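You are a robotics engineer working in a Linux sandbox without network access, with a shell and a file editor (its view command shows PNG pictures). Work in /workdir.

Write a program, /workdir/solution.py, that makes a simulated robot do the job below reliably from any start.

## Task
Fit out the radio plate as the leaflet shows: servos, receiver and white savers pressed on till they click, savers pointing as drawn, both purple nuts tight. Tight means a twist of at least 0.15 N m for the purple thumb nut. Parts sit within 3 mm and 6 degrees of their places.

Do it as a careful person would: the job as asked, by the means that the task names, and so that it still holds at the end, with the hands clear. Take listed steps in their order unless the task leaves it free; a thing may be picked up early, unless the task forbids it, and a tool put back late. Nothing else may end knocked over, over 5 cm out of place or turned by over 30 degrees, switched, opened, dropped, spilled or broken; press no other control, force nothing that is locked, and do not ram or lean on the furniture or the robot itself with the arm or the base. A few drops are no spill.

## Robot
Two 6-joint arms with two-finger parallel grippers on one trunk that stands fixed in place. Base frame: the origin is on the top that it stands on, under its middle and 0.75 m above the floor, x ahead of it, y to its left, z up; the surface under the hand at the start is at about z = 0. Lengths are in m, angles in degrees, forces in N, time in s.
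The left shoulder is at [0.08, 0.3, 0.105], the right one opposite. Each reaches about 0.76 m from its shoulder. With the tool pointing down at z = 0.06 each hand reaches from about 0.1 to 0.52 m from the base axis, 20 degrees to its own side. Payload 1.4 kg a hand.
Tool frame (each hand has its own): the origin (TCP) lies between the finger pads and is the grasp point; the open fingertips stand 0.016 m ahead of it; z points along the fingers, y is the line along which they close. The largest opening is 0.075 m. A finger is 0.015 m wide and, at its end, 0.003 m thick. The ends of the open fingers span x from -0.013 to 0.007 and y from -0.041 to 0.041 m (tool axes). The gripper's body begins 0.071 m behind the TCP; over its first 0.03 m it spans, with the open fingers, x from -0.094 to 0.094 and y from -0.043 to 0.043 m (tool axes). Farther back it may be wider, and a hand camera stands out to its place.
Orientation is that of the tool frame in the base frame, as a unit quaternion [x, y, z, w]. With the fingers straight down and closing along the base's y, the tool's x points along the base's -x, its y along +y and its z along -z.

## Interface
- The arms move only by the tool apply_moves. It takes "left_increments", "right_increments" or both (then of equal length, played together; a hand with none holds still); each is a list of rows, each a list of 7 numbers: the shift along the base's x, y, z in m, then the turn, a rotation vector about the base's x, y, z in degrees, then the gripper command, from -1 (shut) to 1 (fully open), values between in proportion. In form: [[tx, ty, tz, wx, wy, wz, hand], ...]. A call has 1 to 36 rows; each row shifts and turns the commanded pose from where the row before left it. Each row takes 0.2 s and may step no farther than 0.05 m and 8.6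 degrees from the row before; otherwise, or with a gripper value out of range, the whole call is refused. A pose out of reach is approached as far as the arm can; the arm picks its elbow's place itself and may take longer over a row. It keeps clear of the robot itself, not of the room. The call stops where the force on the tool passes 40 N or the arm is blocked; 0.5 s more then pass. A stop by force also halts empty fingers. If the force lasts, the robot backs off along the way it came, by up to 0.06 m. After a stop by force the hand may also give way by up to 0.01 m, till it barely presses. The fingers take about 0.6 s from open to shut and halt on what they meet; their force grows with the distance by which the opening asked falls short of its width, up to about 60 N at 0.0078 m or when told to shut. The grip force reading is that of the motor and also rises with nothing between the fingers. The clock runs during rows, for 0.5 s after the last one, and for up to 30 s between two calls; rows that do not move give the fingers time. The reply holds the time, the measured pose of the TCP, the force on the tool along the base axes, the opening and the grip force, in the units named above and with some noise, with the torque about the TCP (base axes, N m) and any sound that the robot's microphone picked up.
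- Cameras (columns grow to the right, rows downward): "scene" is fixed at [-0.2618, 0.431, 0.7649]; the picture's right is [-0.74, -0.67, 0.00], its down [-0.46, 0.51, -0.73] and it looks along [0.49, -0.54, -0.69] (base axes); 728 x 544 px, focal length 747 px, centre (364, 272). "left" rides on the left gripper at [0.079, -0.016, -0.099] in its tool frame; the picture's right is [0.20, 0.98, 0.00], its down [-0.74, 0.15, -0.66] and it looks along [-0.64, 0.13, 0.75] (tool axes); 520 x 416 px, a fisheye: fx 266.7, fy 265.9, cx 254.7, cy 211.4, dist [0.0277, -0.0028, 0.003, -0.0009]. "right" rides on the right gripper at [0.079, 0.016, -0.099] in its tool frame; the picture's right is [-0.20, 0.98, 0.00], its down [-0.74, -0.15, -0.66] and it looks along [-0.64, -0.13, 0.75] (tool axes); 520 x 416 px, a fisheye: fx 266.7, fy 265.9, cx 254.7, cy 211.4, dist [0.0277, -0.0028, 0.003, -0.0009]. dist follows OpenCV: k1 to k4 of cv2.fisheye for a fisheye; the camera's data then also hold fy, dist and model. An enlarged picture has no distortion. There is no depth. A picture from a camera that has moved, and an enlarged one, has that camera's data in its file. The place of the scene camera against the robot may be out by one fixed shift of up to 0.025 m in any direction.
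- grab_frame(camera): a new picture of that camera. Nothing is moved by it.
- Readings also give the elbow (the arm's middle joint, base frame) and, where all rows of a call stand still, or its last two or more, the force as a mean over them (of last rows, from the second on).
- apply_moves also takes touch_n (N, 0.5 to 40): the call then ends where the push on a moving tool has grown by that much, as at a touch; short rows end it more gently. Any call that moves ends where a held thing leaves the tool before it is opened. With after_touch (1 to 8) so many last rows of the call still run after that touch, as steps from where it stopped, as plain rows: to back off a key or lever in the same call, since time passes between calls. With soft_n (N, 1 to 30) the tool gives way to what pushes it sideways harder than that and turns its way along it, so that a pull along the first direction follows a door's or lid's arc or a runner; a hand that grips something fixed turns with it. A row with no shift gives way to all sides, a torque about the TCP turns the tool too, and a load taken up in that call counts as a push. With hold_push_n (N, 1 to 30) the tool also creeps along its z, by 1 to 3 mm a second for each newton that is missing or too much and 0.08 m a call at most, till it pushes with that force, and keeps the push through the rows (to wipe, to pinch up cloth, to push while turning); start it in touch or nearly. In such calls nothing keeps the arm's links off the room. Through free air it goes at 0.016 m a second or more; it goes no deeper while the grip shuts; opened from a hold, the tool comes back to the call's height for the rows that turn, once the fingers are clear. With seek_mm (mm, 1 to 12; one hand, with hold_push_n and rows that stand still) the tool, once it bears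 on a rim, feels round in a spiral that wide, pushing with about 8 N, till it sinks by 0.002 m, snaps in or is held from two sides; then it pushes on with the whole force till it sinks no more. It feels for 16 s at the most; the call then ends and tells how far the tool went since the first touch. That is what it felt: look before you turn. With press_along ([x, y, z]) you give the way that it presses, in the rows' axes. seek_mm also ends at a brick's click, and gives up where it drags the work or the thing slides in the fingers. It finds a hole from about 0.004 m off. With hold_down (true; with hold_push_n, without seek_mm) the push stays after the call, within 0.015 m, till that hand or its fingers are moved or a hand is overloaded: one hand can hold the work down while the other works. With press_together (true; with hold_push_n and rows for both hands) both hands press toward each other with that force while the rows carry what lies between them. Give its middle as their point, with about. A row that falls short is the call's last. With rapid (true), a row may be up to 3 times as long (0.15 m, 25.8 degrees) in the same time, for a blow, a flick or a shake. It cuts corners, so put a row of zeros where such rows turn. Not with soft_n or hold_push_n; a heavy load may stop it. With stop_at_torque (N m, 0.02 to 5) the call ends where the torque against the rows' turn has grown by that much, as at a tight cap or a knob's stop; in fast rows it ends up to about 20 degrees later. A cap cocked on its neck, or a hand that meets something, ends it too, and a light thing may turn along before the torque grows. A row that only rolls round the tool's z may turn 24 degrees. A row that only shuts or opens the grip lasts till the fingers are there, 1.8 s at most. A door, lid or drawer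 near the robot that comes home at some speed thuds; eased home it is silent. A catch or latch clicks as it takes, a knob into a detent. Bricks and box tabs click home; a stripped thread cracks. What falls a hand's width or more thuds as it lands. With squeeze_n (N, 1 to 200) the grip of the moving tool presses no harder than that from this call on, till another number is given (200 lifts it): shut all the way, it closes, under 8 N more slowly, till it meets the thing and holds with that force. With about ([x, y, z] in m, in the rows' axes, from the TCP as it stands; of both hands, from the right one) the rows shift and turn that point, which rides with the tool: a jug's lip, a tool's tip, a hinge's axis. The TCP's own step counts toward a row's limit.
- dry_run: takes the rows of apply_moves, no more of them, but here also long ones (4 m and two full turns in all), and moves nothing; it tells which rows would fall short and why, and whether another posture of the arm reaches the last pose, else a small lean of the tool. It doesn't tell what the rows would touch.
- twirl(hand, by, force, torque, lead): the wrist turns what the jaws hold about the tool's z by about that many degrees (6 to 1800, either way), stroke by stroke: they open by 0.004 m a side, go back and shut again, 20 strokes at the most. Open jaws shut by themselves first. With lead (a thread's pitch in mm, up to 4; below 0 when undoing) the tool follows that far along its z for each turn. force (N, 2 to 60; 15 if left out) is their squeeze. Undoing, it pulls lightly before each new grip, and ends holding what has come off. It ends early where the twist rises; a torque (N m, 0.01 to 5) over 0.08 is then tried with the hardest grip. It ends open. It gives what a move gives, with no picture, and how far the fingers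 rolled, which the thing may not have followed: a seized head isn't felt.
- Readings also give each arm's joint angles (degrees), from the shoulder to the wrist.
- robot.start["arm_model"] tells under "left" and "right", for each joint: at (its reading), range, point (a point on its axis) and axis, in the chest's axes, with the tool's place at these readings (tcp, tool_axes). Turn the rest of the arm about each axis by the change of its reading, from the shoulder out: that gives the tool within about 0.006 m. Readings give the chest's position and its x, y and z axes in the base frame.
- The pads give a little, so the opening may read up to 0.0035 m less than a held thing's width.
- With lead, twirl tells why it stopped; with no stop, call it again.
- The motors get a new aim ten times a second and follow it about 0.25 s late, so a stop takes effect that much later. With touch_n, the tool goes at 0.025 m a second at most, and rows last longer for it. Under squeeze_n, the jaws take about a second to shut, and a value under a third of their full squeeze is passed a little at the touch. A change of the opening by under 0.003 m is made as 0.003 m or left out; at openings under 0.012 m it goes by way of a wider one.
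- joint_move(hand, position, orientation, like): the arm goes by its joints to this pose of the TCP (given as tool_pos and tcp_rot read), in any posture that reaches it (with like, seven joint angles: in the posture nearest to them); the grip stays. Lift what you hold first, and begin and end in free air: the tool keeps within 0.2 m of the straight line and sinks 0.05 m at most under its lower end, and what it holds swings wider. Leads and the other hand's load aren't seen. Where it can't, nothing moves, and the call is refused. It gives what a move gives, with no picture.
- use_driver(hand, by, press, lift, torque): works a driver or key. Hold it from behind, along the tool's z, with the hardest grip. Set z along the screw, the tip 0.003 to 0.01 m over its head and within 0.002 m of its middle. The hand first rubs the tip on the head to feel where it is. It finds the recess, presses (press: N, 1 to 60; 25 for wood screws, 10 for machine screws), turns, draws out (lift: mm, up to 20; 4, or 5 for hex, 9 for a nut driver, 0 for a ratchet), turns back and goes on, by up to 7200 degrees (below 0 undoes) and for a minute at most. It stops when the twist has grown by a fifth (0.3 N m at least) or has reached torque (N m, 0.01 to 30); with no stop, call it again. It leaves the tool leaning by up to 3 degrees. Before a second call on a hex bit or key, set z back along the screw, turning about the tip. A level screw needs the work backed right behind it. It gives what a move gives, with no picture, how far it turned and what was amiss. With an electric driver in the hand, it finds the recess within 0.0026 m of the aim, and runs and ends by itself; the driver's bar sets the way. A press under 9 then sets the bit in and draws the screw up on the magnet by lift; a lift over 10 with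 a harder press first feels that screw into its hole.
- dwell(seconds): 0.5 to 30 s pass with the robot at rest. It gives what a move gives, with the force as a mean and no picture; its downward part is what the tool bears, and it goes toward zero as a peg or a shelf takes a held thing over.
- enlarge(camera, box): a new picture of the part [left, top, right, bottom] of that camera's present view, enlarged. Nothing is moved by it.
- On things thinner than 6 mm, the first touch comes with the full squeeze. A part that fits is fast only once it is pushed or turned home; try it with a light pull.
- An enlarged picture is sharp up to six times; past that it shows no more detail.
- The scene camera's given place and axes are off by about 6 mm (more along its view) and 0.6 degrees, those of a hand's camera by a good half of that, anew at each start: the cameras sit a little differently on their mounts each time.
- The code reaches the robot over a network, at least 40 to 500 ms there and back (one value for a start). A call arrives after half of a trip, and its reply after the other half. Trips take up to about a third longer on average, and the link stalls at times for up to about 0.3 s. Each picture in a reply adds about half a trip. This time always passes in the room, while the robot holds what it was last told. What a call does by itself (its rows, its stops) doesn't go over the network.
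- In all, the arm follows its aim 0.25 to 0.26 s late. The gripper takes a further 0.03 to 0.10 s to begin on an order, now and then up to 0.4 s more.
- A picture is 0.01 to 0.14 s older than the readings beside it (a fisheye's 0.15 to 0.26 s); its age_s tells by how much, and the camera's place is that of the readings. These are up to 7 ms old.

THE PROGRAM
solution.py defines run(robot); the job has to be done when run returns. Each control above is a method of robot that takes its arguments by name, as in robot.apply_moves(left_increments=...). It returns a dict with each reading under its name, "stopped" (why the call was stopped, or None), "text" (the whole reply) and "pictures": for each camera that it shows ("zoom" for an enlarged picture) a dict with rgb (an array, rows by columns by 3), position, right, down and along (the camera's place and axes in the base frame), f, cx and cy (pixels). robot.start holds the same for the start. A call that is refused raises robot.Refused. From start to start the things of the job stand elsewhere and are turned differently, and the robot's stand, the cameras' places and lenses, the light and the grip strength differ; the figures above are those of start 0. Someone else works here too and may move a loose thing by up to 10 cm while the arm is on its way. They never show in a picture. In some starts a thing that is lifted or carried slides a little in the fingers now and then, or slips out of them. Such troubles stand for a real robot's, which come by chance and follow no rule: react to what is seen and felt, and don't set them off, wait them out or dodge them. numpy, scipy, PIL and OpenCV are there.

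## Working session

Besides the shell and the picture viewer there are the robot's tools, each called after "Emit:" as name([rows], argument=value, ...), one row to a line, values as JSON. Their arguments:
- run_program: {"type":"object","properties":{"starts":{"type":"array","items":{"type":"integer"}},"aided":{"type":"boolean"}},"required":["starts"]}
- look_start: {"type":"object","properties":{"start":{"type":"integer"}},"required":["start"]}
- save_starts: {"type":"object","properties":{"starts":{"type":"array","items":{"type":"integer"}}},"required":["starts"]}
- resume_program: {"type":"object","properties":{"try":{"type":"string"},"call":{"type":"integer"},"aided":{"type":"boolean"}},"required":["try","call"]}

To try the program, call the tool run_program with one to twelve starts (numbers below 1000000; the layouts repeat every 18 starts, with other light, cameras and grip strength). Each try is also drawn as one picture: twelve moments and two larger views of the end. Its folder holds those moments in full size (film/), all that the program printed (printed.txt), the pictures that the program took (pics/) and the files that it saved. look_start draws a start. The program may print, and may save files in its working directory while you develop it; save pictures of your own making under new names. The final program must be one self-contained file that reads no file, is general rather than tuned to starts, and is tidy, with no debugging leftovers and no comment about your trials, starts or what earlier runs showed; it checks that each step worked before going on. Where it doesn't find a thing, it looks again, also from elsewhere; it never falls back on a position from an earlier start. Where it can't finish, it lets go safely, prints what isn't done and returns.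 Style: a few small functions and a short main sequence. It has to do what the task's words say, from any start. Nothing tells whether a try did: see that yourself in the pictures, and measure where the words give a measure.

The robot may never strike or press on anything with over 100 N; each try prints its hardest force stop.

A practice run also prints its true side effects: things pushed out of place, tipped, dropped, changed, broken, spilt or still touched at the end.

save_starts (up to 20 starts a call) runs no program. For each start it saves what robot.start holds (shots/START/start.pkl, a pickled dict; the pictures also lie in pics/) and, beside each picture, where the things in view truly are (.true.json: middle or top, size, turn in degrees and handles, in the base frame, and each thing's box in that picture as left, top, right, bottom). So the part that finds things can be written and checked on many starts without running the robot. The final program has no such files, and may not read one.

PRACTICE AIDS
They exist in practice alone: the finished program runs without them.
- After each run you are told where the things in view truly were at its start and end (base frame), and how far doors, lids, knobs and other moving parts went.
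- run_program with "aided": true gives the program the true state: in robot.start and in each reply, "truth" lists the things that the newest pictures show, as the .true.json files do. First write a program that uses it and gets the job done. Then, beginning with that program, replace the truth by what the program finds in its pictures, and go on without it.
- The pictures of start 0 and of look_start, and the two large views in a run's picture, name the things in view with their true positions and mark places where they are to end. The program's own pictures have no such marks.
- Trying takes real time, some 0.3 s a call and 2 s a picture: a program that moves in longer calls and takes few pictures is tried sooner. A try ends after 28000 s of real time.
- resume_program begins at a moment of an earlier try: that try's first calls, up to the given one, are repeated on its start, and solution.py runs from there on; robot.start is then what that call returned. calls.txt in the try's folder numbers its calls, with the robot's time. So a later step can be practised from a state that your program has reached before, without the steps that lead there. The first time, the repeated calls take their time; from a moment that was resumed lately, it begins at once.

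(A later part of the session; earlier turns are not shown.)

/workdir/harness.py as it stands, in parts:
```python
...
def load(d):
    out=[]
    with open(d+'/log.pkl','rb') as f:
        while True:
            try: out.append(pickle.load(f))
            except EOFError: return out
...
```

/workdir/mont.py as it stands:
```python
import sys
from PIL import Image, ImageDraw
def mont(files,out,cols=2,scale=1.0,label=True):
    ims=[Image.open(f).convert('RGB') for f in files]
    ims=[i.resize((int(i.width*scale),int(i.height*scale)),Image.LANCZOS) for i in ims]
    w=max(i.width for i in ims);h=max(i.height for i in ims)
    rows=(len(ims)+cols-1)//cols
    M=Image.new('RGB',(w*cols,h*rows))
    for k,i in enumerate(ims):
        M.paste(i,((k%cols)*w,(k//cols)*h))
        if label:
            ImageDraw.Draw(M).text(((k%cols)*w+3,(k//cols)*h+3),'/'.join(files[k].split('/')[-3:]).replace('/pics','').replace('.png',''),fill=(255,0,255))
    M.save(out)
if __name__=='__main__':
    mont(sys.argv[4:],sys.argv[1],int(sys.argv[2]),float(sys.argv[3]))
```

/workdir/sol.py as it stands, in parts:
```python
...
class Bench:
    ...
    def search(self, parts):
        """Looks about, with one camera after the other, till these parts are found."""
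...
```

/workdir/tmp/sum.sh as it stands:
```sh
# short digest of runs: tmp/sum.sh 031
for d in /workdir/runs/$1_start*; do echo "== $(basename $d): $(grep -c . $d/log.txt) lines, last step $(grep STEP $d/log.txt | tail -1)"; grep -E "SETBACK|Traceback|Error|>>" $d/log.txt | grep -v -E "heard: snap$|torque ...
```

Emit:
run_program(starts=[312,313,314,315,316,317,318,319,320,321,322,323], aided=true)

```text
start 312: the program ran to its end; ended at 1890 s after 725 calls; force stops 0; side effects: none; picture: runs/049_start312/film.png
truly, at the start (base frame, m): radio plate middle [0.227, -0.108, 0.045], turned -96.0 degrees; orange battery pack middle [0.421, -0.133, 0.015], turned 96.0 degrees; yellow battery bar middle [0.396, -0.286, 0.004], turned -129.0 degrees; blue servo middle [0.096, 0.069, 0.01], turned 58.0 degrees; white servo saver middle [0.299, 0.053, 0.006], turned 53.0 degrees; red servo middle [0.207, 0.074, 0.01], turned 45.0 degrees; white servo saver middle [0.366, 0.126, 0.006], turned -132.0 degrees; green receiver middle [0.155, 0.212, 0.009], turned -147.0 degrees; purple thumb nut middle [0.456, 0.092, 0.008], turned 74.0 degrees; purple thumb nut middle [0.41, 0.034, 0.008], turned 87.0 degrees; intake trumpet middle [0.355, 0.271, 0.021], turned -90.0 degrees; brass thumb nut middle [0.42, 0.295, 0.008], turned -90.0 degrees; intake trumpet middle [0.359, 0.323, 0.021], turned -90.0 degrees; brass thumb nut middle [0.42, 0.36, 0.008], turned -90.0 degrees; intake trumpet middle [0.359, 0.219, 0.021], turned -90.0 degrees; intake trumpet middle [0.355, 0.375, 0.021], turned -90.0 degrees
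truly, at the end (base frame, m): radio plate middle [0.228, -0.108, 0.045], turned -96.0 degrees; orange battery pack middle [0.22, -0.174, 0.057], turned 84.0 degrees; yellow battery bar middle [0.22, -0.173, 0.076], turned -97.0 degrees; blue servo middle [0.236, -0.034, 0.038], turned -97.0 degrees; white servo saver middle [0.218, -0.032, 0.062], turned -96.0 degrees; red servo middle [0.231, -0.078, 0.038], turned -97.0 degrees; white servo saver middle [0.213, -0.076, 0.062], turned -96.0 degrees; green receiver middle [0.226, -0.122, 0.052], turned -96.0 degrees; purple thumb nut middle [0.255, -0.177, 0.087], turned -178.0 degrees; purple thumb nut middle [0.186, -0.169, 0.087], turned -99.0 degrees; intake trumpet middle [0.355, 0.271, 0.021], turned -90.0 degrees; intake trumpet middle [0.359, 0.323, 0.021], turned -90.0 degrees; cylinder head middle [0.274, 0.3, 0.017], turned -90.0 degrees; intake trumpet middle [0.359, 0.219, 0.021], turned -90.0 degrees; intake trumpet middle [0.355, 0.375, 0.021], turned -90.0 degrees; brass thumb nut middle [0.42, 0.295, 0.008], turned -90.0 degrees
Setback with the speed servo: it does not lie as it did.
The radio plate is fitted out.

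start 313: the program ran to its end; ended at 1464 s after 708 calls; force stops 0; side effects: none; picture: runs/049_start313/film.png
truly, at the start (base frame, m): radio plate middle [0.25, -0.103, 0.045], turned -140.0 degrees; orange battery pack middle [0.373, -0.255, 0.015], turned -46.0 degrees; yellow battery bar middle [0.201, -0.351, 0.004], turned -103.0 degrees; blue servo middle [0.453, -0.249, 0.01], turned 63.0 degrees; white servo saver middle [0.39, -0.089, 0.006], turned -15.0 degrees; red servo middle [0.37, 0.071, 0.01], turned -157.0 degrees; white servo saver middle [0.305, 0.069, 0.006], turned -76.0 degrees; green receiver middle [0.464, -0.072, 0.009], turned 169.0 degrees; purple thumb nut middle [0.232, -0.284, 0.008], turned -56.0 degrees; purple thumb nut middle [0.432, 0.002, 0.008], turned -25.0 degrees; intake trumpet middle [0.409, 0.273, 0.021], turned -90.0 degrees; intake trumpet middle [0.405, 0.325, 0.021], turned -90.0 degrees; intake trumpet middle [0.405, 0.221, 0.021], turned -90.0 degrees; brass thumb nut middle [0.47, 0.31, 0.008], turned -90.0 degrees; cylinder head middle [0.324, 0.25, 0.017], turned -90.0 degrees; brass thumb nut middle [0.47, 0.245, 0.008], turned -90.0 degrees
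truly, at the end (base frame, m): radio plate middle [0.25, -0.101, 0.045], turned -141.0 degrees; orange battery pack middle [0.198, -0.143, 0.057], turned -141.0 degrees; yellow battery bar middle [0.199, -0.143, 0.076], turned -141.0 degrees; blue servo middle [0.307, -0.055, 0.038], turned -141.0 degrees; white servo saver middle [0.261, -0.068, 0.062], turned -142.0 degrees; red servo middle [0.273, -0.082, 0.038], turned -141.0 degrees; white servo saver middle [0.295, -0.04, 0.062], turned -141.0 degrees; green receiver middle [0.239, -0.11, 0.052], turned -141.0 degrees; purple thumb nut middle [0.22, -0.17, 0.087], turned 100.0 degrees; purple thumb nut middle [0.176, -0.116, 0.087], turned 51.0 degrees; intake trumpet middle [0.409, 0.273, 0.021], turned -90.0 degrees; intake trumpet middle [0.405, 0.325, 0.021], turned -90.0 degrees; intake trumpet middle [0.405, 0.221, 0.021], turned -90.0 degrees; brass thumb nut middle [0.47, 0.31, 0.008], turned -90.0 degrees; cylinder head middle [0.324, 0.25, 0.017], turned -90.0 degrees; brass thumb nut middle [0.47, 0.245, 0.008], turned -90.0 degrees
Setback with the speed servo: a move was cut short.
The radio plate is fitted out.

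start 314: the program ran to its end; ended at 1475 s after 694 calls; force stops 0; side effects: none; picture: runs/049_start314/film.png
truly, at the start (base frame, m): radio plate middle [0.348, -0.185, 0.045], turned 82.0 degrees; orange battery pack middle [0.164, -0.349, 0.015], turned -145.0 degrees; yellow battery bar middle [0.188, -0.531, 0.004], turned -100.0 degrees; blue servo middle [0.336, -0.376, 0.01], turned 18.0 degrees; white servo saver middle [0.428, -0.325, 0.006], turned 67.0 degrees; red servo middle [0.461, -0.187, 0.01], turned 59.0 degrees; white servo saver middle [0.245, -0.164, 0.006], turned 92.0 degrees; green receiver middle [0.458, -0.572, 0.009], turned 74.0 degrees; purple thumb nut middle [0.364, -0.588, 0.008], turned -172.0 degrees; purple thumb nut middle [0.481, -0.409, 0.008], turned -31.0 degrees; camshaft middle [0.45, 0.27, 0.019], turned -90.0 degrees; engine crankcase middle [0.345, 0.27, 0.07], turned -90.0 degrees; crankshaft middle [0.487, 0.269, 0.025], turned -90.0 degrees; wooden shaft rest middle [0.47, 0.27, 0.015], turned -90.0 degrees; intake trumpet middle [0.405, 0.125, 0.021], turned -90.0 degrees; cam cover middle [0.47, 0.48, 0.012], turned -90.0 degrees
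truly, at the end (base frame, m): radio plate middle [0.348, -0.185, 0.045], turned 82.0 degrees; orange battery pack middle [0.357, -0.12, 0.057], turned 82.0 degrees; yellow battery bar middle [0.357, -0.119, 0.076], turned -99.0 degrees; blue servo middle [0.337, -0.258, 0.038], turned 82.0 degrees; white servo saver middle [0.361, -0.217, 0.062], turned 82.0 degrees; red servo middle [0.343, -0.214, 0.038], turned 82.0 degrees; white servo saver middle [0.355, -0.261, 0.062], turned 82.0 degrees; green receiver middle [0.35, -0.171, 0.052], turned 82.0 degrees; purple thumb nut middle [0.392, -0.124, 0.087], turned -90.0 degrees; purple thumb nut middle [0.322, -0.114, 0.087], turned -38.0 degrees; camshaft middle [0.45, 0.27, 0.019], turned -90.0 degrees; engine crankcase middle [0.345, 0.27, 0.07], turned -90.0 degrees; crankshaft middle [0.487, 0.269, 0.025], turned -90.0 degrees; wooden shaft rest middle [0.47, 0.27, 0.015], turned -90.0 degrees; intake trumpet middle [0.405, 0.125, 0.021], turned -90.0 degrees; cam cover middle [0.47, 0.48, 0.012], turned -90.0 degrees
Setback with the steering servo: it does not lie as it did.
The radio plate is fitted out.

start 315: the program ran to its end; ended at 1499 s after 728 calls; force stops 0; side effects: none; picture: runs/049_start315/film.png
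truly, at the start (base frame, m): radio plate middle [0.321, -0.248, 0.045], turned 177.0 degrees; orange battery pack middle [0.468, -0.401, 0.015], turned -6.0 degrees; yellow battery bar middle [0.364, -0.362, 0.004], turned -114.0 degrees; blue servo middle [0.092, -0.091, 0.01], turned -25.0 degrees; white servo saver middle [0.498, -0.144, 0.006], turned -166.0 degrees; red servo middle [0.504, 0.067, 0.01], turned 0.0 degrees; white servo saver middle [0.414, -0.041, 0.006], turned 81.0 degrees; green receiver middle [0.427, -0.127, 0.009], turned -101.0 degrees; purple thumb nut middle [0.503, -0.274, 0.008], turned -144.0 degrees; purple thumb nut middle [0.397, -0.473, 0.008], turned 168.0 degrees; intake trumpet middle [0.405, 0.225, 0.021], turned -90.0 degrees; camshaft middle [0.45, 0.37, 0.019], turned -90.0 degrees; engine crankcase middle [0.345, 0.37, 0.07], turned -90.0 degrees; crankshaft middle [0.487, 0.369, 0.025], turned -90.0 degrees; brass thumb nut middle [0.47, 0.21, 0.008], turned -90.0 degrees; intake trumpet middle [0.409, 0.173, 0.021], turned -90.0 degrees
truly, at the end (base frame, m): radio plate middle [0.32, -0.249, 0.045], turned 178.0 degrees; orange battery pack middle [0.255, -0.247, 0.057], turned -2.0 degrees; yellow battery bar middle [0.254, -0.246, 0.076], turned -2.0 degrees; blue servo middle [0.394, -0.252, 0.038], turned 178.0 degrees; white servo saver middle [0.351, -0.232, 0.062], turned 178.0 degrees; red servo middle [0.35, -0.25, 0.038], turned 178.0 degrees; white servo saver middle [0.395, -0.233, 0.062], turned 178.0 degrees; green receiver middle [0.306, -0.249, 0.052], turned 178.0 degrees; purple thumb nut middle [0.253, -0.282, 0.087], turned -156.0 degrees; purple thumb nut middle [0.255, -0.212, 0.087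], turned -113.0 degrees; intake trumpet middle [0.405, 0.225, 0.021], turned -90.0 degrees; camshaft middle [0.45, 0.37, 0.019], turned -90.0 degrees; engine crankcase middle [0.345, 0.37, 0.07], turned -90.0 degrees; crankshaft middle [0.487, 0.369, 0.025], turned -90.0 degrees; brass thumb nut middle [0.47, 0.21, 0.008], turned -90.0 degrees; intake trumpet middle [0.409, 0.173, 0.021], turned -90.0 degrees
Setback with the battery bar: it does not lie as it did.
The radio plate is fitted out.

start 316: the program ran to its end; ended at 1651 s after 687 calls; force stops 0; side effects: none; picture: runs/049_start316/film.png
truly, at the start (base frame, m): radio plate middle [0.204, -0.16, 0.045], turned 8.0 degrees; orange battery pack middle [0.186, -0.293, 0.015], turned 47.0 degrees; yellow battery bar middle [0.288, -0.328, 0.004], turned -81.0 degrees; blue servo middle [0.266, 0.081, 0.01], turned -37.0 degrees; white servo saver middle [0.45, -0.173, 0.006], turned -172.0 degrees; red servo middle [0.37, 0.096, 0.01], turned -111.0 degrees; white servo saver middle [0.337, -0.124, 0.006], turned 10.0 degrees; green receiver middle [0.291, -0.045, 0.009], turned 0.0 degrees; purple thumb nut middle [0.397, -0.19, 0.008], turned -174.0 degrees; purple thumb nut middle [0.342, -0.248, 0.008], turned -151.0 degrees; intake trumpet middle [0.409, 0.273, 0.021], turned -90.0 degrees; intake trumpet middle [0.405, 0.325, 0.021], turned -90.0 degrees; intake trumpet middle [0.405, 0.221, 0.021], turned -90.0 degrees; brass thumb nut middle [0.47, 0.31, 0.008], turned -90.0 degrees; cylinder head middle [0.324, 0.25, 0.017], turned -90.0 degrees; brass thumb nut middle [0.47, 0.245, 0.008], turned -90.0 degrees
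truly, at the end (base frame, m): radio plate middle [0.204, -0.161, 0.045], turned 8.0 degrees; orange battery pack middle [0.269, -0.152, 0.057], turned -172.0 degrees; yellow battery bar middle [0.269, -0.152, 0.076], turned 8.0 degrees; blue servo middle [0.13, -0.171, 0.038], turned 7.0 degrees; white servo saver middle [0.176, -0.183, 0.062], turned 8.0 degrees; red servo middle [0.174, -0.165, 0.038], turned 8.0 degrees; white servo saver middle [0.133, -0.189, 0.062], turned 8.0 degrees; green receiver middle [0.217, -0.159, 0.052], turned 8.0 degrees; purple thumb nut middle [0.264, -0.117, 0.087], turned 179.0 degrees; purple thumb nut middle [0.274, -0.186, 0.087], turned 22.0 degrees; cylinder head middle [0.324, 0.25, 0.017], turned -90.0 degrees; intake trumpet middle [0.405, 0.325, 0.021], turned -90.0 degrees; intake trumpet middle [0.409, 0.273, 0.021], turned -90.0 degrees; intake trumpet middle [0.405, 0.221, 0.021], turned -90.0 degrees; intake trumpet middle [0.409, 0.169, 0.021], turned -90.0 degrees; brass thumb nut middle [0.47, 0.31, 0.008], turned -90.0 degrees
The radio plate is fitted out.

start 317: the program ran to its end; ended at 1548 s after 742 calls; force stops 0; side effects: none; picture: runs/049_start317/film.png
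truly, at the start (base frame, m): radio plate middle [0.254, -0.073, 0.045], turned -94.0 degrees; orange battery pack middle [0.352, -0.278, 0.015], turned 15.0 degrees; yellow battery bar middle [0.181, -0.223, 0.004], turned -60.0 degrees; blue servo middle [0.225, 0.177, 0.01], turned -145.0 degrees; white servo saver middle [0.163, -0.021, 0.006], turned 148.0 degrees; red servo middle [0.382, -0.015, 0.01], turned 115.0 degrees; white servo saver middle [0.397, 0.045, 0.006], turned -74.0 degrees; green receiver middle [0.463, 0.214, 0.009], turned -150.0 degrees; purple thumb nut middle [0.285, -0.225, 0.008], turned 158.0 degrees; purple thumb nut middle [0.405, -0.089, 0.008], turned 50.0 degrees; intake trumpet middle [0.355, 0.271, 0.021], turned -90.0 degrees; intake trumpet middle [0.359, 0.323, 0.021], turned -90.0 degrees; brass thumb nut middle [0.42, 0.295, 0.008], turned -90.0 degrees; intake trumpet middle [0.359, 0.219, 0.021], turned -90.0 degrees; brass thumb nut middle [0.42, 0.36, 0.008], turned -90.0 degrees; intake trumpet middle [0.355, 0.375, 0.021], turned -90.0 degrees
truly, at the end (base frame, m): radio plate middle [0.255, -0.073, 0.045], turned -94.0 degrees; orange battery pack middle [0.25, -0.138, 0.057], turned -94.0 degrees; yellow battery bar middle [0.25, -0.138, 0.076], turned 86.0 degrees; blue servo middle [0.26, 0.001, 0.038], turned -94.0 degrees; white servo saver middle [0.238, -0.042, 0.062], turned -93.0 degrees; red servo middle [0.257, -0.043, 0.038], turned -94.0 degrees; white servo saver middle [0.241, 0.002, 0.062], turned -93.0 degrees; green receiver middle [0.254, -0.087, 0.052], turned -94.0 degrees; purple thumb nut middle [0.285, -0.141, 0.087], turned -21.0 degrees; purple thumb nut middle [0.215, -0.136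, 0.087], turned -130.0 degrees; cylinder head middle [0.274, 0.3, 0.017], turned -90.0 degrees; intake trumpet middle [0.359, 0.323, 0.021], turned -90.0 degrees; intake trumpet middle [0.355, 0.271, 0.021], turned -90.0 degrees; intake trumpet middle [0.355, 0.375, 0.021], turned -90.0 degrees; intake trumpet middle [0.359, 0.219, 0.021], turned -90.0 degrees; brass thumb nut middle [0.42, 0.295, 0.008], turned -90.0 degrees
Setback with the speed servo: it does not lie as it did.
The radio plate is fitted out.

start 318: the program ran to its end; ended at 1418 s after 652 calls; force stops 0; side effects: none; picture: runs/049_start318/film.png
truly, at the start (base frame, m): radio plate middle [0.187, -0.089, 0.045], turned -114.0 degrees; orange battery pack middle [0.329, -0.06, 0.015], turned 92.0 degrees; yellow battery bar middle [0.343, -0.348, 0.004], turned -99.0 degrees; blue servo middle [0.325, -0.135, 0.01], turned 28.0 degrees; white servo saver middle [0.42, -0.322, 0.006], turned 78.0 degrees; red servo middle [0.32, 0.078, 0.01], turned 41.0 degrees; white servo saver middle [0.182, 0.067, 0.006], turned -138.0 degrees; green receiver middle [0.36, -0.235, 0.009], turned 0.0 degrees; purple thumb nut middle [0.338, 0.006, 0.008], turned 51.0 degrees; purple thumb nut middle [0.489, -0.354, 0.008], turned 131.0 degrees; intake trumpet middle [0.409, 0.273, 0.021], turned -90.0 degrees; intake trumpet middle [0.405, 0.325, 0.021], turned -90.0 degrees; intake trumpet middle [0.405, 0.221, 0.021], turned -90.0 degrees; brass thumb nut middle [0.47, 0.31, 0.008], turned -90.0 degrees; cylinder head middle [0.324, 0.25, 0.017], turned -90.0 degrees; brass thumb nut middle [0.47, 0.245, 0.008], turned -90.0 degrees
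truly, at the end (base frame, m): radio plate middle [0.187, -0.09, 0.045], turned -115.0 degrees; orange battery pack middle [0.159, -0.15, 0.057], turned 65.0 degrees; yellow battery bar middle [0.159, -0.15, 0.076], turned -115.0 degrees; blue servo middle [0.218, -0.023, 0.038], turned -115.0 degrees; white servo saver middle [0.183, -0.055, 0.062], turned -115.0 degrees; red servo middle [0.2, -0.063, 0.038], turned -116.0 degrees; white servo saver middle [0.202, -0.015, 0.062], turned -115.0 degrees; green receiver middle [0.181, -0.103, 0.052], turned -115.0 degrees; purple thumb nut middle [0.191, -0.165, 0.087], turned 35.0 degrees; purple thumb nut middle [0.127, -0.135, 0.087], turned -106.0 degrees; intake trumpet middle [0.409, 0.273, 0.021], turned -90.0 degrees; intake trumpet middle [0.405, 0.325, 0.021], turned -90.0 degrees; intake trumpet middle [0.405, 0.221, 0.021], turned -90.0 degrees; brass thumb nut middle [0.47, 0.31, 0.008], turned -90.0 degrees; cylinder head middle [0.324, 0.25, 0.017], turned -90.0 degrees; brass thumb nut middle [0.47, 0.245, 0.008], turned -90.0 degrees
The radio plate is fitted out.

start 319: the program ran to its end; ended at 1615 s after 774 calls; force stops 0; side effects: none; picture: runs/049_start319/film.png
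truly, at the start (base frame, m): radio plate middle [0.183, -0.081, 0.045], turned -175.0 degrees; orange battery pack middle [0.412, -0.244, 0.015], turned -64.0 degrees; yellow battery bar middle [0.437, -0.307, 0.004], turned -102.0 degrees; blue servo middle [0.494, -0.035, 0.01], turned -65.0 degrees; white servo saver middle [0.282, -0.266, 0.006], turned -49.0 degrees; red servo middle [0.379, 0.055, 0.01], turned -75.0 degrees; white servo saver middle [0.345, -0.059, 0.006], turned 172.0 degrees; green receiver middle [0.472, -0.182, 0.009], turned 110.0 degrees; purple thumb nut middle [0.497, -0.254, 0.008], turned 112.0 degrees; purple thumb nut middle [0.347, -0.175, 0.008], turned -1.0 degrees; intake trumpet middle [0.409, 0.273, 0.021], turned -90.0 degrees; intake trumpet middle [0.405, 0.325, 0.021], turned -90.0 degrees; intake trumpet middle [0.405, 0.221, 0.021], turned -90.0 degrees; brass thumb nut middle [0.47, 0.31, 0.008], turned -90.0 degrees; cylinder head middle [0.324, 0.25, 0.017], turned -90.0 degrees; brass thumb nut middle [0.47, 0.245, 0.008], turned -90.0 degrees
truly, at the end (base frame, m): radio plate middle [0.182, -0.08, 0.045], turned -175.0 degrees; orange battery pack middle [0.117, -0.087, 0.057], turned 5.0 degrees; yellow battery bar middle [0.117, -0.087, 0.076], turned 5.0 degrees; blue servo middle [0.256, -0.074, 0.038], turned -175.0 degrees; white servo saver middle [0.211, -0.06, 0.062], turned -175.0 degrees; red servo middle [0.212, -0.078, 0.038], turned -175.0 degrees; white servo saver middle [0.255, -0.056, 0.062], turned -175.0 degrees; green receiver middle [0.169, -0.082, 0.052], turned -175.0 degrees; purple thumb nut middle [0.114, -0.051, 0.087], turned -80.0 degrees; purple thumb nut middle [0.12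, -0.121, 0.087], turned 127.0 degrees; intake trumpet middle [0.409, 0.273, 0.021], turned -90.0 degrees; intake trumpet middle [0.405, 0.325, 0.021], turned -90.0 degrees; intake trumpet middle [0.405, 0.221, 0.021], turned -90.0 degrees; brass thumb nut middle [0.47, 0.31, 0.008], turned -90.0 degrees; cylinder head middle [0.324, 0.25, 0.017], turned -90.0 degrees; brass thumb nut middle [0.47, 0.245, 0.008], turned -90.0 degrees
The radio plate is fitted out.

start 320: the program ran to its end; ended at 154 s after 100 calls; force stops 0; side effects: none; picture: runs/049_start320/film.png
truly, at the start (base frame, m): radio plate middle [0.316, -0.188, 0.045], turned -81.0 degrees; orange battery pack middle [0.17, -0.206, 0.015], turned 44.0 degrees; yellow battery bar middle [0.33, -0.356, 0.004], turned -77.0 degrees; blue servo middle [0.479, -0.212, 0.01], turned -177.0 degrees; white servo saver middle [0.505, -0.069, 0.006], turned 107.0 degrees; red servo middle [0.434, -0.008, 0.01], turned -138.0 degrees; white servo saver middle [0.337, 0.053, 0.006], turned 18.0 degrees; green receiver middle [0.337, -0.032, 0.009], turned -82.0 degrees; purple thumb nut middle [0.408, -0.409, 0.008], turned 96.0 degrees; purple thumb nut middle [0.429, -0.299, 0.008], turned 96.0 degrees; intake trumpet middle [0.405, 0.275, 0.021], turned -90.0 degrees; intake trumpet middle [0.409, 0.223, 0.021], turned -90.0 degrees; brass thumb nut middle [0.47, 0.26, 0.008], turned -90.0 degrees; intake trumpet middle [0.405, 0.171, 0.021], turned -90.0 degrees; cylinder head middle [0.324, 0.2, 0.017], turned -90.0 degrees; brass thumb nut middle [0.47, 0.195, 0.008], turned -90.0 degrees
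truly, at the end (base frame, m): radio plate middle [0.316, -0.188, 0.045], turned -81.0 degrees; orange battery pack middle [0.17, -0.206, 0.015], turned 44.0 degrees; yellow battery bar middle [0.33, -0.356, 0.004], turned -77.0 degrees; blue servo middle [0.479, -0.212, 0.01], turned -177.0 degrees; white servo saver middle [0.505, -0.069, 0.006], turned 107.0 degrees; red servo middle [0.434, -0.008, 0.01], turned -138.0 degrees; white servo saver middle [0.337, 0.053, 0.006], turned 18.0 degrees; green receiver middle [0.337, -0.032, 0.009], turned -82.0 degrees; purple thumb nut middle [0.408, -0.409, 0.008], turned 96.0 degrees; purple thumb nut middle [0.429, -0.299, 0.008], turned 96.0 degrees; intake trumpet middle [0.405, 0.275, 0.021], turned -90.0 degrees; intake trumpet middle [0.409, 0.223, 0.021], turned -90.0 degrees; brass thumb nut middle [0.47, 0.26, 0.008], turned -90.0 degrees; intake trumpet middle [0.405, 0.171, 0.021], turned -90.0 degrees; cylinder head middle [0.324, 0.2, 0.017], turned -90.0 degrees; brass thumb nut middle [0.47, 0.195, 0.008], turned -90.0 degrees
Setback with finding the plate and the parts: the plate is not to be seen.
Setback with finding the plate and the parts: the plate is not to be seen.
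Setback with finding the plate and the parts: the plate is not to be seen.
Setback with finding the plate and the parts: the plate is not to be seen.
Setback with finding the plate and the parts: the plate is not to be seen.
Setback with finding the plate and the parts: the plate is not to be seen.
Setback with finding the plate and the parts: the plate is not to be seen.
Setback with finding the plate and the parts: the plate is not to be seen.
Setback with finding the plate and the parts: the plate is not to be seen.
Setback with finding the plate and the parts: the plate is not to be seen.
Setback with finding the plate and the parts: the plate is not to be seen.
Setback with finding the plate and the parts: the plate is not to be seen.
Setback with finding the plate and the parts: the plate is not to be seen.
Setback with finding the plate and the parts: the plate is not to be seen.
Setback with finding the plate and the parts: the plate is not to be seen.
Setback with finding the plate and the parts: the plate is not to be seen.
Setback with finding the plate and the parts: the plate is not to be seen.
Setback with finding the plate and the parts: the plate is not to be seen.
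Setback with finding the plate and the parts: the plate is not to be seen.
Setback with finding the plate and the parts: the plate is not to be seen.
Not done (too many setbacks): finding the plate and the parts, the steering servo, the speed servo, the receiver, the battery, the battery bar, the first nut, the second nut, tightening the nuts, the steering saver, the speed saver.

start 321: the program ran to its end; ended at 1807 s after 836 calls; force stops 0; side effects: none; picture: runs/049_start321/film.png
truly, at the start (base frame, m): radio plate middle [0.334, -0.134, 0.045], turned -90.0 degrees; orange battery pack middle [0.142, -0.228, 0.015], turned 155.0 degrees; yellow battery bar middle [0.229, -0.369, 0.004], turned -103.0 degrees; blue servo middle [0.431, 0.076, 0.01], turned 29.0 degrees; white servo saver middle [0.421, -0.271, 0.006], turned 35.0 degrees; red servo middle [0.228, -0.184, 0.01], turned -81.0 degrees; white servo saver middle [0.494, -0.18, 0.006], turned 170.0 degrees; green receiver middle [0.176, 0.001, 0.009], turned 4.0 degrees; purple thumb nut middle [0.436, -0.003, 0.008], turned -59.0 degrees; purple thumb nut middle [0.402, -0.345, 0.008], turned -117.0 degrees; intake trumpet middle [0.409, 0.273, 0.021], turned -90.0 degrees; intake trumpet middle [0.405, 0.325, 0.021], turned -90.0 degrees; intake trumpet middle [0.405, 0.221, 0.021], turned -90.0 degrees; brass thumb nut middle [0.47, 0.31, 0.008], turned -90.0 degrees; cylinder head middle [0.324, 0.25, 0.017], turned -90.0 degrees; brass thumb nut middle [0.47, 0.245, 0.008], turned -90.0 degrees
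truly, at the end (base frame, m): radio plate middle [0.334, -0.134, 0.045], turned -91.0 degrees; orange battery pack middle [0.333, -0.2, 0.057], turned 89.0 degrees; yellow battery bar middle [0.333, -0.2, 0.076], turned -91.0 degrees; blue servo middle [0.335, -0.06, 0.038], turned -91.0 degrees; white servo saver middle [0.316, -0.104, 0.062], turned -90.0 degrees; red servo middle [0.334, -0.104, 0.038], turned -91.0 degrees; white servo saver middle [0.317, -0.06, 0.062], turned -90.0 degrees; green receiver middle [0.334, -0.148, 0.052], turned -91.0 degrees; purple thumb nut middle [0.369, -0.2, 0.087], turned -31.0 degrees; purple thumb nut middle [0.299, -0.2, 0.087], turned -24.0 degrees; cylinder head middle [0.324, 0.25, 0.017], turned -90.0 degrees; intake trumpet middle [0.405, 0.221, 0.021], turned -90.0 degrees; intake trumpet middle [0.409, 0.169, 0.021], turned -90.0 degrees; brass thumb nut middle [0.47, 0.31, 0.008], turned -90.0 degrees; brass thumb nut middle [0.47, 0.245, 0.008], turned -90.0 degrees; engine leaflet middle [0.639, 0.47, 0.133], turned -90.0 degrees
Setback with the speed servo: a move was cut short.
Setback with the speed servo: a move was cut short.
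The radio plate is fitted out.

start 322: the program ran to its end; ended at 1797 s after 871 calls; force stops 0; side effects: none; picture: runs/049_start322/film.png
truly, at the start (base frame, m): radio plate middle [0.194, -0.059, 0.045], turned -177.0 degrees; orange battery pack middle [0.166, -0.201, 0.015], turned -144.0 degrees; yellow battery bar middle [0.318, -0.276, 0.004], turned -99.0 degrees; blue servo middle [0.239, 0.132, 0.01], turned -56.0 degrees; white servo saver middle [0.329, 0.02, 0.006], turned -110.0 degrees; red servo middle [0.394, 0.064, 0.01], turned 108.0 degrees; white servo saver middle [0.344, -0.063, 0.006], turned 65.0 degrees; green receiver middle [0.336, -0.194, 0.009], turned -84.0 degrees; purple thumb nut middle [0.354, 0.179, 0.008], turned -180.0 degrees; purple thumb nut middle [0.182, -0.284, 0.008], turned 120.0 degrees; intake trumpet middle [0.355, 0.271, 0.021], turned -90.0 degrees; intake trumpet middle [0.359, 0.323, 0.021], turned -90.0 degrees; brass thumb nut middle [0.42, 0.295, 0.008], turned -90.0 degrees; brass thumb nut middle [0.42, 0.36, 0.008], turned -90.0 degrees; intake trumpet middle [0.359, 0.219, 0.021], turned -90.0 degrees; intake trumpet middle [0.355, 0.375, 0.021], turned -90.0 degrees
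truly, at the end (base frame, m): radio plate middle [0.194, -0.058, 0.045], turned -179.0 degrees; orange battery pack middle [0.129, -0.06, 0.057], turned 1.0 degrees; yellow battery bar middle [0.129, -0.059, 0.076], turned 1.0 degrees; blue servo middle [0.268, -0.056, 0.038], turned -179.0 degrees; white servo saver middle [0.268, -0.038, 0.062], turned -179.0 degrees; red servo middle [0.224, -0.057, 0.038], turned -179.0 degrees; white servo saver middle [0.224, -0.039, 0.062], turned -178.0 degrees; green receiver middle [0.18, -0.058, 0.052], turned -179.0 degrees; purple thumb nut middle [0.127, -0.024, 0.087], turned 170.0 degrees; purple thumb nut middle [0.129, -0.094, 0.087], turned -83.0 degrees; intake trumpet middle [0.355, 0.271, 0.021], turned -90.0 degrees; cylinder head middle [0.274, 0.3, 0.017], turned -90.0 degrees; intake trumpet middle [0.359, 0.219, 0.021], turned -90.0 degrees; brass thumb nut middle [0.42, 0.295, 0.008], turned -90.0 degrees; engine leaflet middle [0.589, 0.52, 0.133], turned -90.0 degrees; radio plate leaflet middle [0.596, -0.073, 0.133], turned -90.0 degrees
Setback with the steering servo: it does not lie as it did.
Setback with the first nut: something is in the way.
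The radio plate is fitted out.

start 323: the program ran to its end; ended at 1499 s after 667 calls; force stops 0; side effects: none; picture: runs/049_start323/film.png
truly, at the start (base frame, m): radio plate middle [0.27, -0.19, 0.045], turned -174.0 degrees; orange battery pack middle [0.472, -0.268, 0.015], turned 115.0 degrees; yellow battery bar middle [0.253, -0.351, 0.004], turned -115.0 degrees; blue servo middle [0.426, -0.033, 0.01], turned 11.0 degrees; white servo saver middle [0.298, 0.073, 0.006], turned 1.0 degrees; red servo middle [0.126, 0.086, 0.01], turned -54.0 degrees; white servo saver middle [0.248, 0.103, 0.006], turned -67.0 degrees; green receiver middle [0.412, -0.095, 0.009], turned 121.0 degrees; purple thumb nut middle [0.409, -0.16, 0.008], turned -119.0 degrees; purple thumb nut middle [0.46, -0.327, 0.008], turned -164.0 degrees; intake trumpet middle [0.409, 0.273, 0.021], turned -90.0 degrees; intake trumpet middle [0.405, 0.325, 0.021], turned -90.0 degrees; intake trumpet middle [0.405, 0.221, 0.021], turned -90.0 degrees; brass thumb nut middle [0.47, 0.31, 0.008], turned -90.0 degrees; cylinder head middle [0.324, 0.25, 0.017], turned -90.0 degrees; brass thumb nut middle [0.47, 0.245, 0.008], turned -90.0 degrees
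truly, at the end (base frame, m): radio plate middle [0.269, -0.189, 0.045], turned -174.0 degrees; orange battery pack middle [0.204, -0.197, 0.057], turned -174.0 degrees; yellow battery bar middle [0.204, -0.197, 0.076], turned 6.0 degrees; blue servo middle [0.343, -0.181, 0.038], turned -174.0 degrees; white servo saver middle [0.297, -0.168, 0.062], turned -174.0 degrees; red servo middle [0.299, -0.186, 0.038], turned -174.0 degrees; white servo saver middle [0.341, -0.163, 0.062], turned -174.0 degrees; green receiver middle [0.256, -0.191, 0.052], turned -174.0 degrees; purple thumb nut middle [0.208, -0.231, 0.087], turned -77.0 degrees; purple thumb nut middle [0.2, -0.162, 0.087], turned -26.0 degrees; intake trumpet middle [0.409, 0.273, 0.021], turned -90.0 degrees; intake trumpet middle [0.405, 0.325, 0.021], turned -90.0 degrees; intake trumpet middle [0.405, 0.221, 0.021], turned -90.0 degrees; brass thumb nut middle [0.47, 0.31, 0.008], turned -90.0 degrees; cylinder head middle [0.324, 0.25, 0.017], turned -90.0 degrees; brass thumb nut middle [0.47, 0.245, 0.008], turned -90.0 degrees
The radio plate is fitted out.
```

```bash
cd /workdir && head -8 runs/049_start320/log.txt; ls runs/049_start320/pics | head -14 | tr '\n' ' '; cd runs/049_start320; python3 /workdir/mont.py /workdir/tmp/m.png 2 1.0 pics/001_scene.png $(ls pics/*zoom*.png | head -2) $(ls ov/* | head -1)
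```

```text
[0] STEP 1 t 0.0
[3] find_plate score 0.36/483 FAILED 11.8s
[3] SETBACK the plate is not to be seen
[8] find_plate score 0.36/483 FAILED 15.1s
[8] SETBACK the plate is not to be seen
[13] find_plate score 0.37/483 FAILED 13.4s
[13] SETBACK the plate is not to be seen
[18] find_plate score 0.36/483 FAILED 23.1s
000_left.json 000_left.png 000_right.json 000_right.png 000_scene.json 000_scene.png 001_scene.json 001_scene.png 002_zoom.json 002_zoom.png 003_zoom.json 003_zoom.png 007_scene.json 007_scene.png 
```

View /workdir/tmp/m.png

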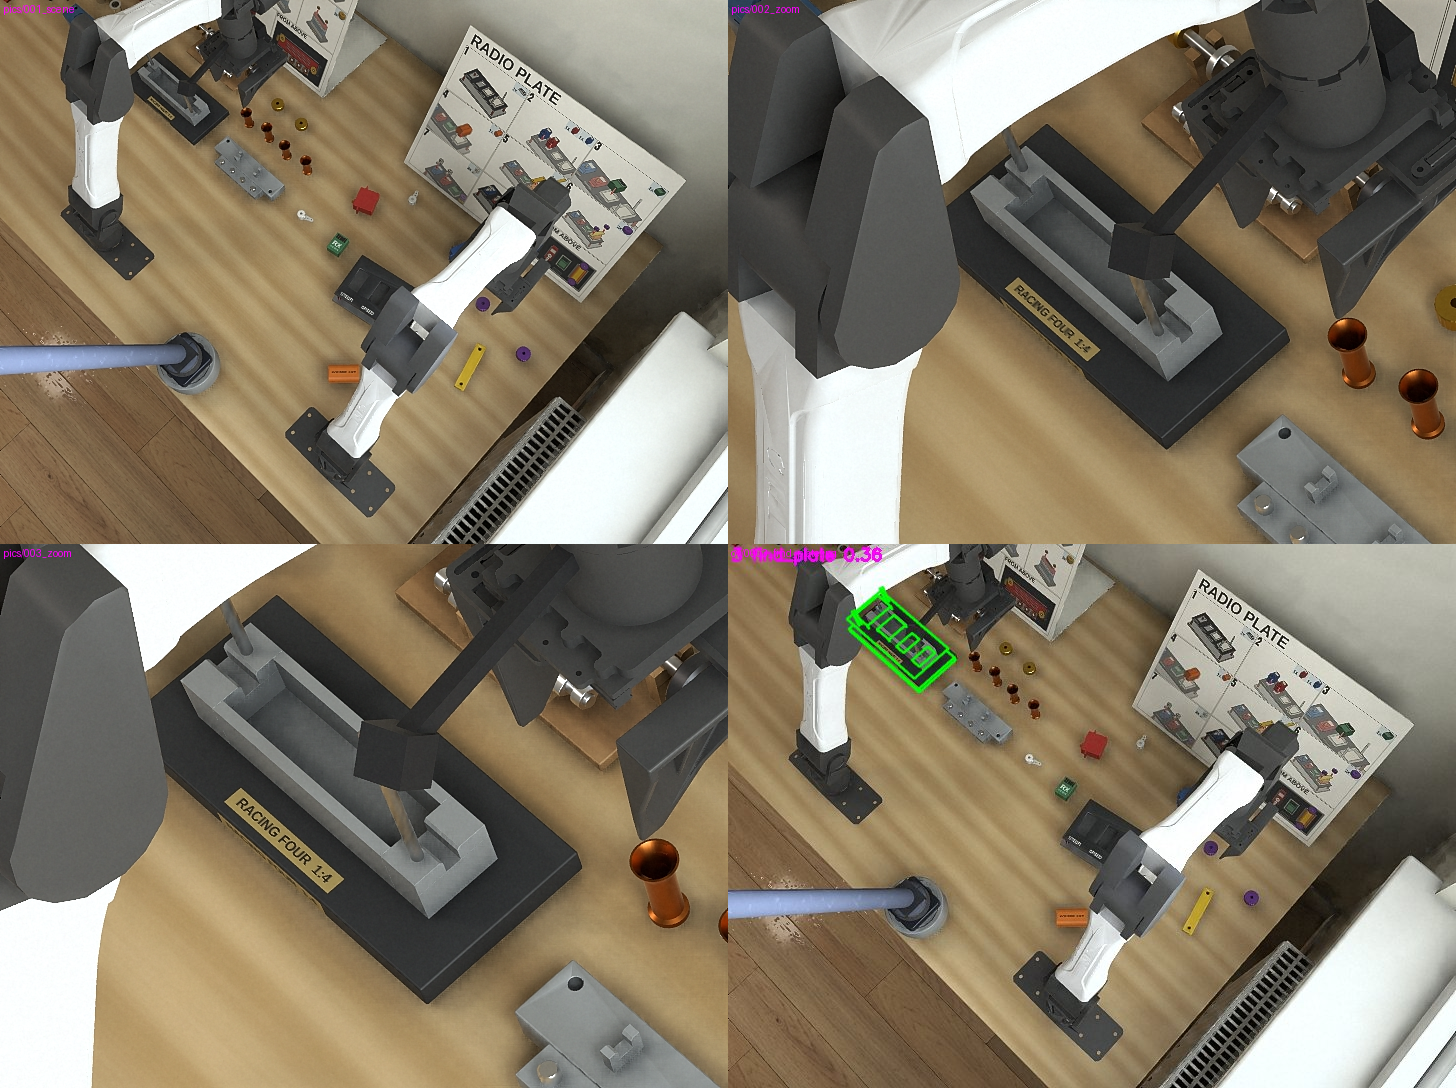

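```bash
cd /workdir && cat > tmp/cams.py <<'E'
import glob,json,re,numpy as np
S={}
for f in glob.glob('runs/*/pics/000_scene.json')+glob.glob('shots/*/pics/000_scene.json'):
    s=int(re.search(r'(?:start|shots/)(\d+)',f).group(1)); j=json.load(open(f)); S[s]=j
P=np.array([S[s]['position'] for s in sorted(S)])
print(len(S),P.min(0),P.max(0))
import matplotlib; 
E
./py tmp/cams.py 2>&1 | head -3; cat >> tmp/cams.py <<'E'
E
sed -i '$d' tmp/cams.py; cat >> tmp/cams.py <<'E'
for s in sorted(S,key=lambda s:S[s]['position'][1]): print(s,s%18,np.round(S[s]['position'],2),end=' | ')
E
./py tmp/cams.py | cut -c1-6000
```

```text
129 [-0.5535 -0.4199  0.3234] [0.093  1.1995 1.3104]
Traceback (most recent call last):
  File "/workdir/tmp/cams.py", line 7, in <module>
129 [-0.5535 -0.4199  0.3234] [0.093  1.1995 1.3104]
320 14 [ 0.02 -0.42  1.28] | 11 11 [-0.13 -0.37  0.81] | 312 6 [ 0.09 -0.14  0.99] | 18 0 [ 0.02 -0.03  1.02] | 36 0 [ 0.08 -0.01  1.03] | 5 5 [ 0.09 -0.    0.98] | 96 6 [-0.01  0.04  0.97] | 55 1 [-0.02  0.05  0.94] | 221 5 [0.04 0.05 0.97] | 65 11 [-0.04  0.05  0.95] | 59 5 [-0.01  0.05  0.95] | 6 6 [-0.04  0.1   0.96] | 17 17 [-0.02  0.12  0.95] | 54 0 [0.07 0.17 1.  ] | 322 16 [0.09 0.21 0.95] | 208 10 [-0.2   0.31  0.83] | 203 5 [-0.06  0.31  0.85] | 214 16 [-0.13  0.32  0.83] | 3 3 [-0.03  0.32  0.85] | 60 6 [-0.13  0.32  0.84] | 16 16 [-0.11  0.32  0.84] | 223 7 [-0.13  0.33  0.87] | 51 15 [-0.14  0.35  0.82] | 259 7 [-0.2   0.35  0.81] | 21 3 [-0.01  0.36  0.84] | 258 6 [-0.17  0.37  0.79] | 310 4 [-0.12  0.37  0.82] | 37 1 [-0.12  0.37  0.79] | 94 4 [-0.11  0.37  0.83] | 311 5 [-0.08  0.37  0.81] | 309 3 [-0.08  0.38  0.79] | 10 10 [-0.28  0.38  0.72] | 39 3 [0.03 0.39 0.84] | 234 0 [-0.26  0.39  0.8 ] | 93 3 [-0.11  0.39  0.76] | 23 5 [-0.09  0.39  0.79]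 | 319 13 [-0.05  0.39  0.88] | 302 14 [-0.19  0.39  0.67] | 41 5 [-0.    0.39  0.83] | 77 5 [-0.04  0.4   0.81] | 52 16 [-0.1  0.4  0.8] | 80 8 [-0.    0.4   0.91] | 303 15 [-0.01  0.4   0.85] | 323 17 [0.01 0.4  0.84] | 4 4 [-0.02  0.4   0.86] | 48 12 [-0.13  0.41  0.85] | 219 3 [0.08 0.41 0.84] | 204 6 [-0.09  0.41  0.82] | 14 14 [-0.09  0.41  0.74] | 90 0 [-0.21  0.41  0.81] | 82 10 [-0.09  0.41  0.83] | 61 7 [-0.08  0.41  0.85] | 46 10 [-0.3   0.41  0.66] | 89 17 [-0.14  0.41  0.75] | 88 16 [-0.05  0.42  0.81] | 73 1 [-0.28  0.42  0.62] | 304 16 [-0.06  0.42  0.81] | 58 4 [0.08 0.42 0.88] | 199 1 [-0.07  0.42  0.78] | 318 12 [-0.07  0.42  0.87] | 305 17 [-0.13  0.42  0.75] | 231 15 [0.02 0.42 0.85] | 307 1 [-0.16  0.43  0.73] | 0 0 [-0.26  0.43  0.76] | 57 3 [-0.1   0.43  0.73] | 62 8 [-0.08  0.44  0.85] | 237 3 [-0.25  0.44  0.58] | 85 13 [-0.01  0.44  0.86] | 42 6 [-0.24  0.44  0.68] | 40 4 [0.08 0.44 0.87] | 245 11 [-0.1   0.44  0.77] | 15 15 [-0.2   0.45  0.69] | 316 10 [-0.3   0.45  0.63] | 246 12 [-0.26  0.45  0.72] | 86 14 [-0.09  0.45  0.7 ] | 1 1 [-0.29  0.45  0.57] | 225 9 [0.09 0.45 0.81] | 206 8 [0.01 0.46 0.86] | 198 0 [-0.29  0.46  0.71] | 49 13 [-0.    0.46  0.85] | 251 17 [-0.26  0.46  0.58] | 9 9 [-0.12  0.47  0.69] | 7 7 [-0.11  0.47  0.79] | 63 9 [-0.25  0.47  0.53] | 321 15 [-0.09  0.47  0.76] | 45 9 [-0.28  0.48  0.46] | 315 9 [-0.26  0.48  0.49] | 56 2 [-0.24  0.48  0.74] | 53 17 [-0.04  0.48  0.75] | 301 13 [-0.1   0.49  0.79] | 224 8 [-0.01  0.49  0.82] | 64 10 [-0.17  0.49  0.72] | 253 1 [-0.27  0.49  1.09] | 306 0 [-0.1   0.49  0.8 ] | 84 12 [-0.03  0.5   0.83] | 44 8 [-0.13  0.5   0.75] | 8 8 [-0.04  0.5   0.8 ] | 210 12 [-0.16  0.5   0.76] | 247 13 [-0.06  0.5   0.79] | 239 5 [-0.26  0.51  0.51] | 300 12 [-0.08  0.51  0.8 ] | 97 7 [-0.16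  0.52  0.7 ] | 313 7 [-0.22  0.52  0.64] | 314 8 [-0.01  0.54  0.77] | 254 2 [-0.09  0.54  0.76] | 200 2 [-0.29  0.55  0.62] | 235 1 [-0.3   0.55  1.03] | 229 13 [-0.36  0.56  1.06] | 308 2 [-0.31  0.56  0.59] | 47 11 [-0.24  0.58  1.07] | 215 17 [-0.22  0.58  1.06] | 2 2 [-0.3   0.58  1.11] | 87 15 [-0.03  0.61  1.14] | 74 2 [-0.27  0.63  1.1 ] | 50 14 [-0.4   0.63  0.83] | 99 9 [-0.23  0.65  0.98] | 12 12 [-0.34  0.66  1.02] | 261 9 [-0.17  0.66  1.01] | 43 7 [-0.49  0.66  0.85] | 13 13 [-0.4   0.67  0.93] | 256 4 [-0.3   0.69  0.96] | 20 2 [-0.44  0.72  0.91] | 212 14 [0.08 0.72 0.32] | 220 4 [-0.27  0.75  0.92] | 252 0 [-0.29  0.77  0.97] | 83 11 [-0.49  0.8   1.31] | 317 11 [-0.55  0.81  1.27] | 209 11 [-0.43  0.99  1.2 ] | 38 2 [-0.52  1.2   0.95] | 
```

```bash
cd /workdir && for d in runs/03[4-9]* runs/04*; do grep -m1 "find_plate" $d/log.txt 2>/dev/null | awk -v d=$d '{split($4,a,"/"); print a[1], substr(d,6)}'; done | sort -u | sort -n | head -14 | tr '\n' ';'; echo; bash tmp/sum.sh 049 150 6 | grep -v "last step" | head -50
```

```text
0.36 049_start320;0.53 034_start56;0.68 037_start80;0.68 038_start80;0.69 038_start99;0.69 044_start239;0.70 034_start60;0.70 041_start225;0.70 049_start323;0.71 046_start261;0.72 034_start59;0.72 037_start89;0.73 034_start55;0.73 034_start63;
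[105] SETBACK it does not lie as it did
[163]   >>  stopped in row 33 (right hand): the held thing left the tool
[164] SETBACK a move was cut short
[55] SETBACK it does not lie as it did
[288]   >>  stopped in row 4 (right hand): the held thing left the tool
[259] SETBACK it does not lie as it did
[327]   >>  stopped in row 3 (right hand): the held thing left the tool
[149] SETBACK it does not lie as it did
[3] SETBACK the plate is not to be seen
[8] SETBACK the plate is not to be seen
[13] SETBACK the plate is not to be seen
[18] SETBACK the plate is not to be seen
[23] SETBACK the plate is not to be seen
[28] SETBACK the plate is not to be seen
[163]   >>  left hand out of reach, approached as far as the arm can: row 8 (row 8: the arm would meet the robot's body; short by 0.003 m and 0.0 degr
[164] SETBACK a move was cut short
[173]   >>  left hand out of reach, approached as far as the arm can: row 8 (row 8: the arm would meet the robot's body; short by 0.004 m and 0.0 degr
[174] SETBACK a move was cut short
[44] SETBACK it does not lie as it did
[322] SETBACK something is in the way
```

Emit:
save_starts(starts=[1000,1001,1002,1003,1004,1005,1006,1007,1008,1009,1010,1011,1012,1013,1014,1015,1016,1017,1018,1019])

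```text
shots/1000: start.pkl, pics/000_scene.true.json, pics/000_right.true.json, pics/000_left.true.json
shots/1001: start.pkl, pics/000_scene.true.json, pics/000_right.true.json, pics/000_left.true.json
shots/1002: start.pkl, pics/000_scene.true.json, pics/000_right.true.json, pics/000_left.true.json
shots/1003: start.pkl, pics/000_scene.true.json, pics/000_right.true.json, pics/000_left.true.json
shots/1004: start.pkl, pics/000_scene.true.json, pics/000_right.true.json, pics/000_left.true.json
shots/1005: start.pkl, pics/000_scene.true.json, pics/000_right.true.json, pics/000_left.true.json
shots/1006: start.pkl, pics/000_scene.true.json, pics/000_right.true.json, pics/000_left.true.json
shots/1007: start.pkl, pics/000_scene.true.json, pics/000_right.true.json, pics/000_left.true.json
shots/1008: start.pkl, pics/000_scene.true.json, pics/000_right.true.json, pics/000_left.true.json
shots/1009: start.pkl, pics/000_scene.true.json, pics/000_right.true.json, pics/000_left.true.json
shots/1010: start.pkl, pics/000_scene.true.json, pics/000_right.true.json, pics/000_left.true.json
shots/1011: start.pkl, pics/000_scene.true.json, pics/000_right.true.json, pics/000_left.true.json
shots/1012: start.pkl, pics/000_scene.true.json, pics/000_right.true.json, pics/000_left.true.json
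shots/1013: start.pkl, pics/000_scene.true.json, pics/000_right.true.json, pics/000_left.true.json
shots/1014: start.pkl, pics/000_scene.true.json, pics/000_right.true.json, pics/000_left.true.json
shots/1015: start.pkl, pics/000_scene.true.json, pics/000_right.true.json, pics/000_left.true.json
shots/1016: start.pkl, pics/000_scene.true.json, pics/000_right.true.json, pics/000_left.true.json
shots/1017: start.pkl, pics/000_scene.true.json, pics/000_right.true.json, pics/000_left.true.json
shots/1018: start.pkl, pics/000_scene.true.json, pics/000_right.true.json, pics/000_left.true.json
shots/1019: start.pkl, pics/000_scene.true.json, pics/000_right.true.json, pics/000_left.true.json
```

Emit:
save_starts(starts=[1020,1021,1022,1023,1024,1025,1026,1027,1028,1029,1030,1031,1032,1033,1034,1035,1036,1037,1038,1039])

```text
shots/1020: start.pkl, pics/000_scene.true.json, pics/000_right.true.json, pics/000_left.true.json
shots/1021: start.pkl, pics/000_scene.true.json, pics/000_right.true.json, pics/000_left.true.json
shots/1022: start.pkl, pics/000_scene.true.json, pics/000_right.true.json, pics/000_left.true.json
shots/1023: start.pkl, pics/000_scene.true.json, pics/000_right.true.json, pics/000_left.true.json
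shots/1024: start.pkl, pics/000_scene.true.json, pics/000_right.true.json, pics/000_left.true.json
shots/1025: start.pkl, pics/000_scene.true.json, pics/000_right.true.json, pics/000_left.true.json
shots/1026: start.pkl, pics/000_scene.true.json, pics/000_right.true.json, pics/000_left.true.json
shots/1027: start.pkl, pics/000_scene.true.json, pics/000_right.true.json, pics/000_left.true.json
shots/1028: start.pkl, pics/000_scene.true.json, pics/000_right.true.json, pics/000_left.true.json
shots/1029: start.pkl, pics/000_scene.true.json, pics/000_right.true.json, pics/000_left.true.json
shots/1030: start.pkl, pics/000_scene.true.json, pics/000_right.true.json, pics/000_left.true.json
shots/1031: start.pkl, pics/000_scene.true.json, pics/000_right.true.json, pics/000_left.true.json
shots/1032: start.pkl, pics/000_scene.true.json, pics/000_right.true.json, pics/000_left.true.json
shots/1033: start.pkl, pics/000_scene.true.json, pics/000_right.true.json, pics/000_left.true.json
shots/1034: start.pkl, pics/000_scene.true.json, pics/000_right.true.json, pics/000_left.true.json
shots/1035: start.pkl, pics/000_scene.true.json, pics/000_right.true.json, pics/000_left.true.json
shots/1036: start.pkl, pics/000_scene.true.json, pics/000_right.true.json, pics/000_left.true.json
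shots/1037: start.pkl, pics/000_scene.true.json, pics/000_right.true.json, pics/000_left.true.json
shots/1038: start.pkl, pics/000_scene.true.json, pics/000_right.true.json, pics/000_left.true.json
shots/1039: start.pkl, pics/000_scene.true.json, pics/000_right.true.json, pics/000_left.true.json
```

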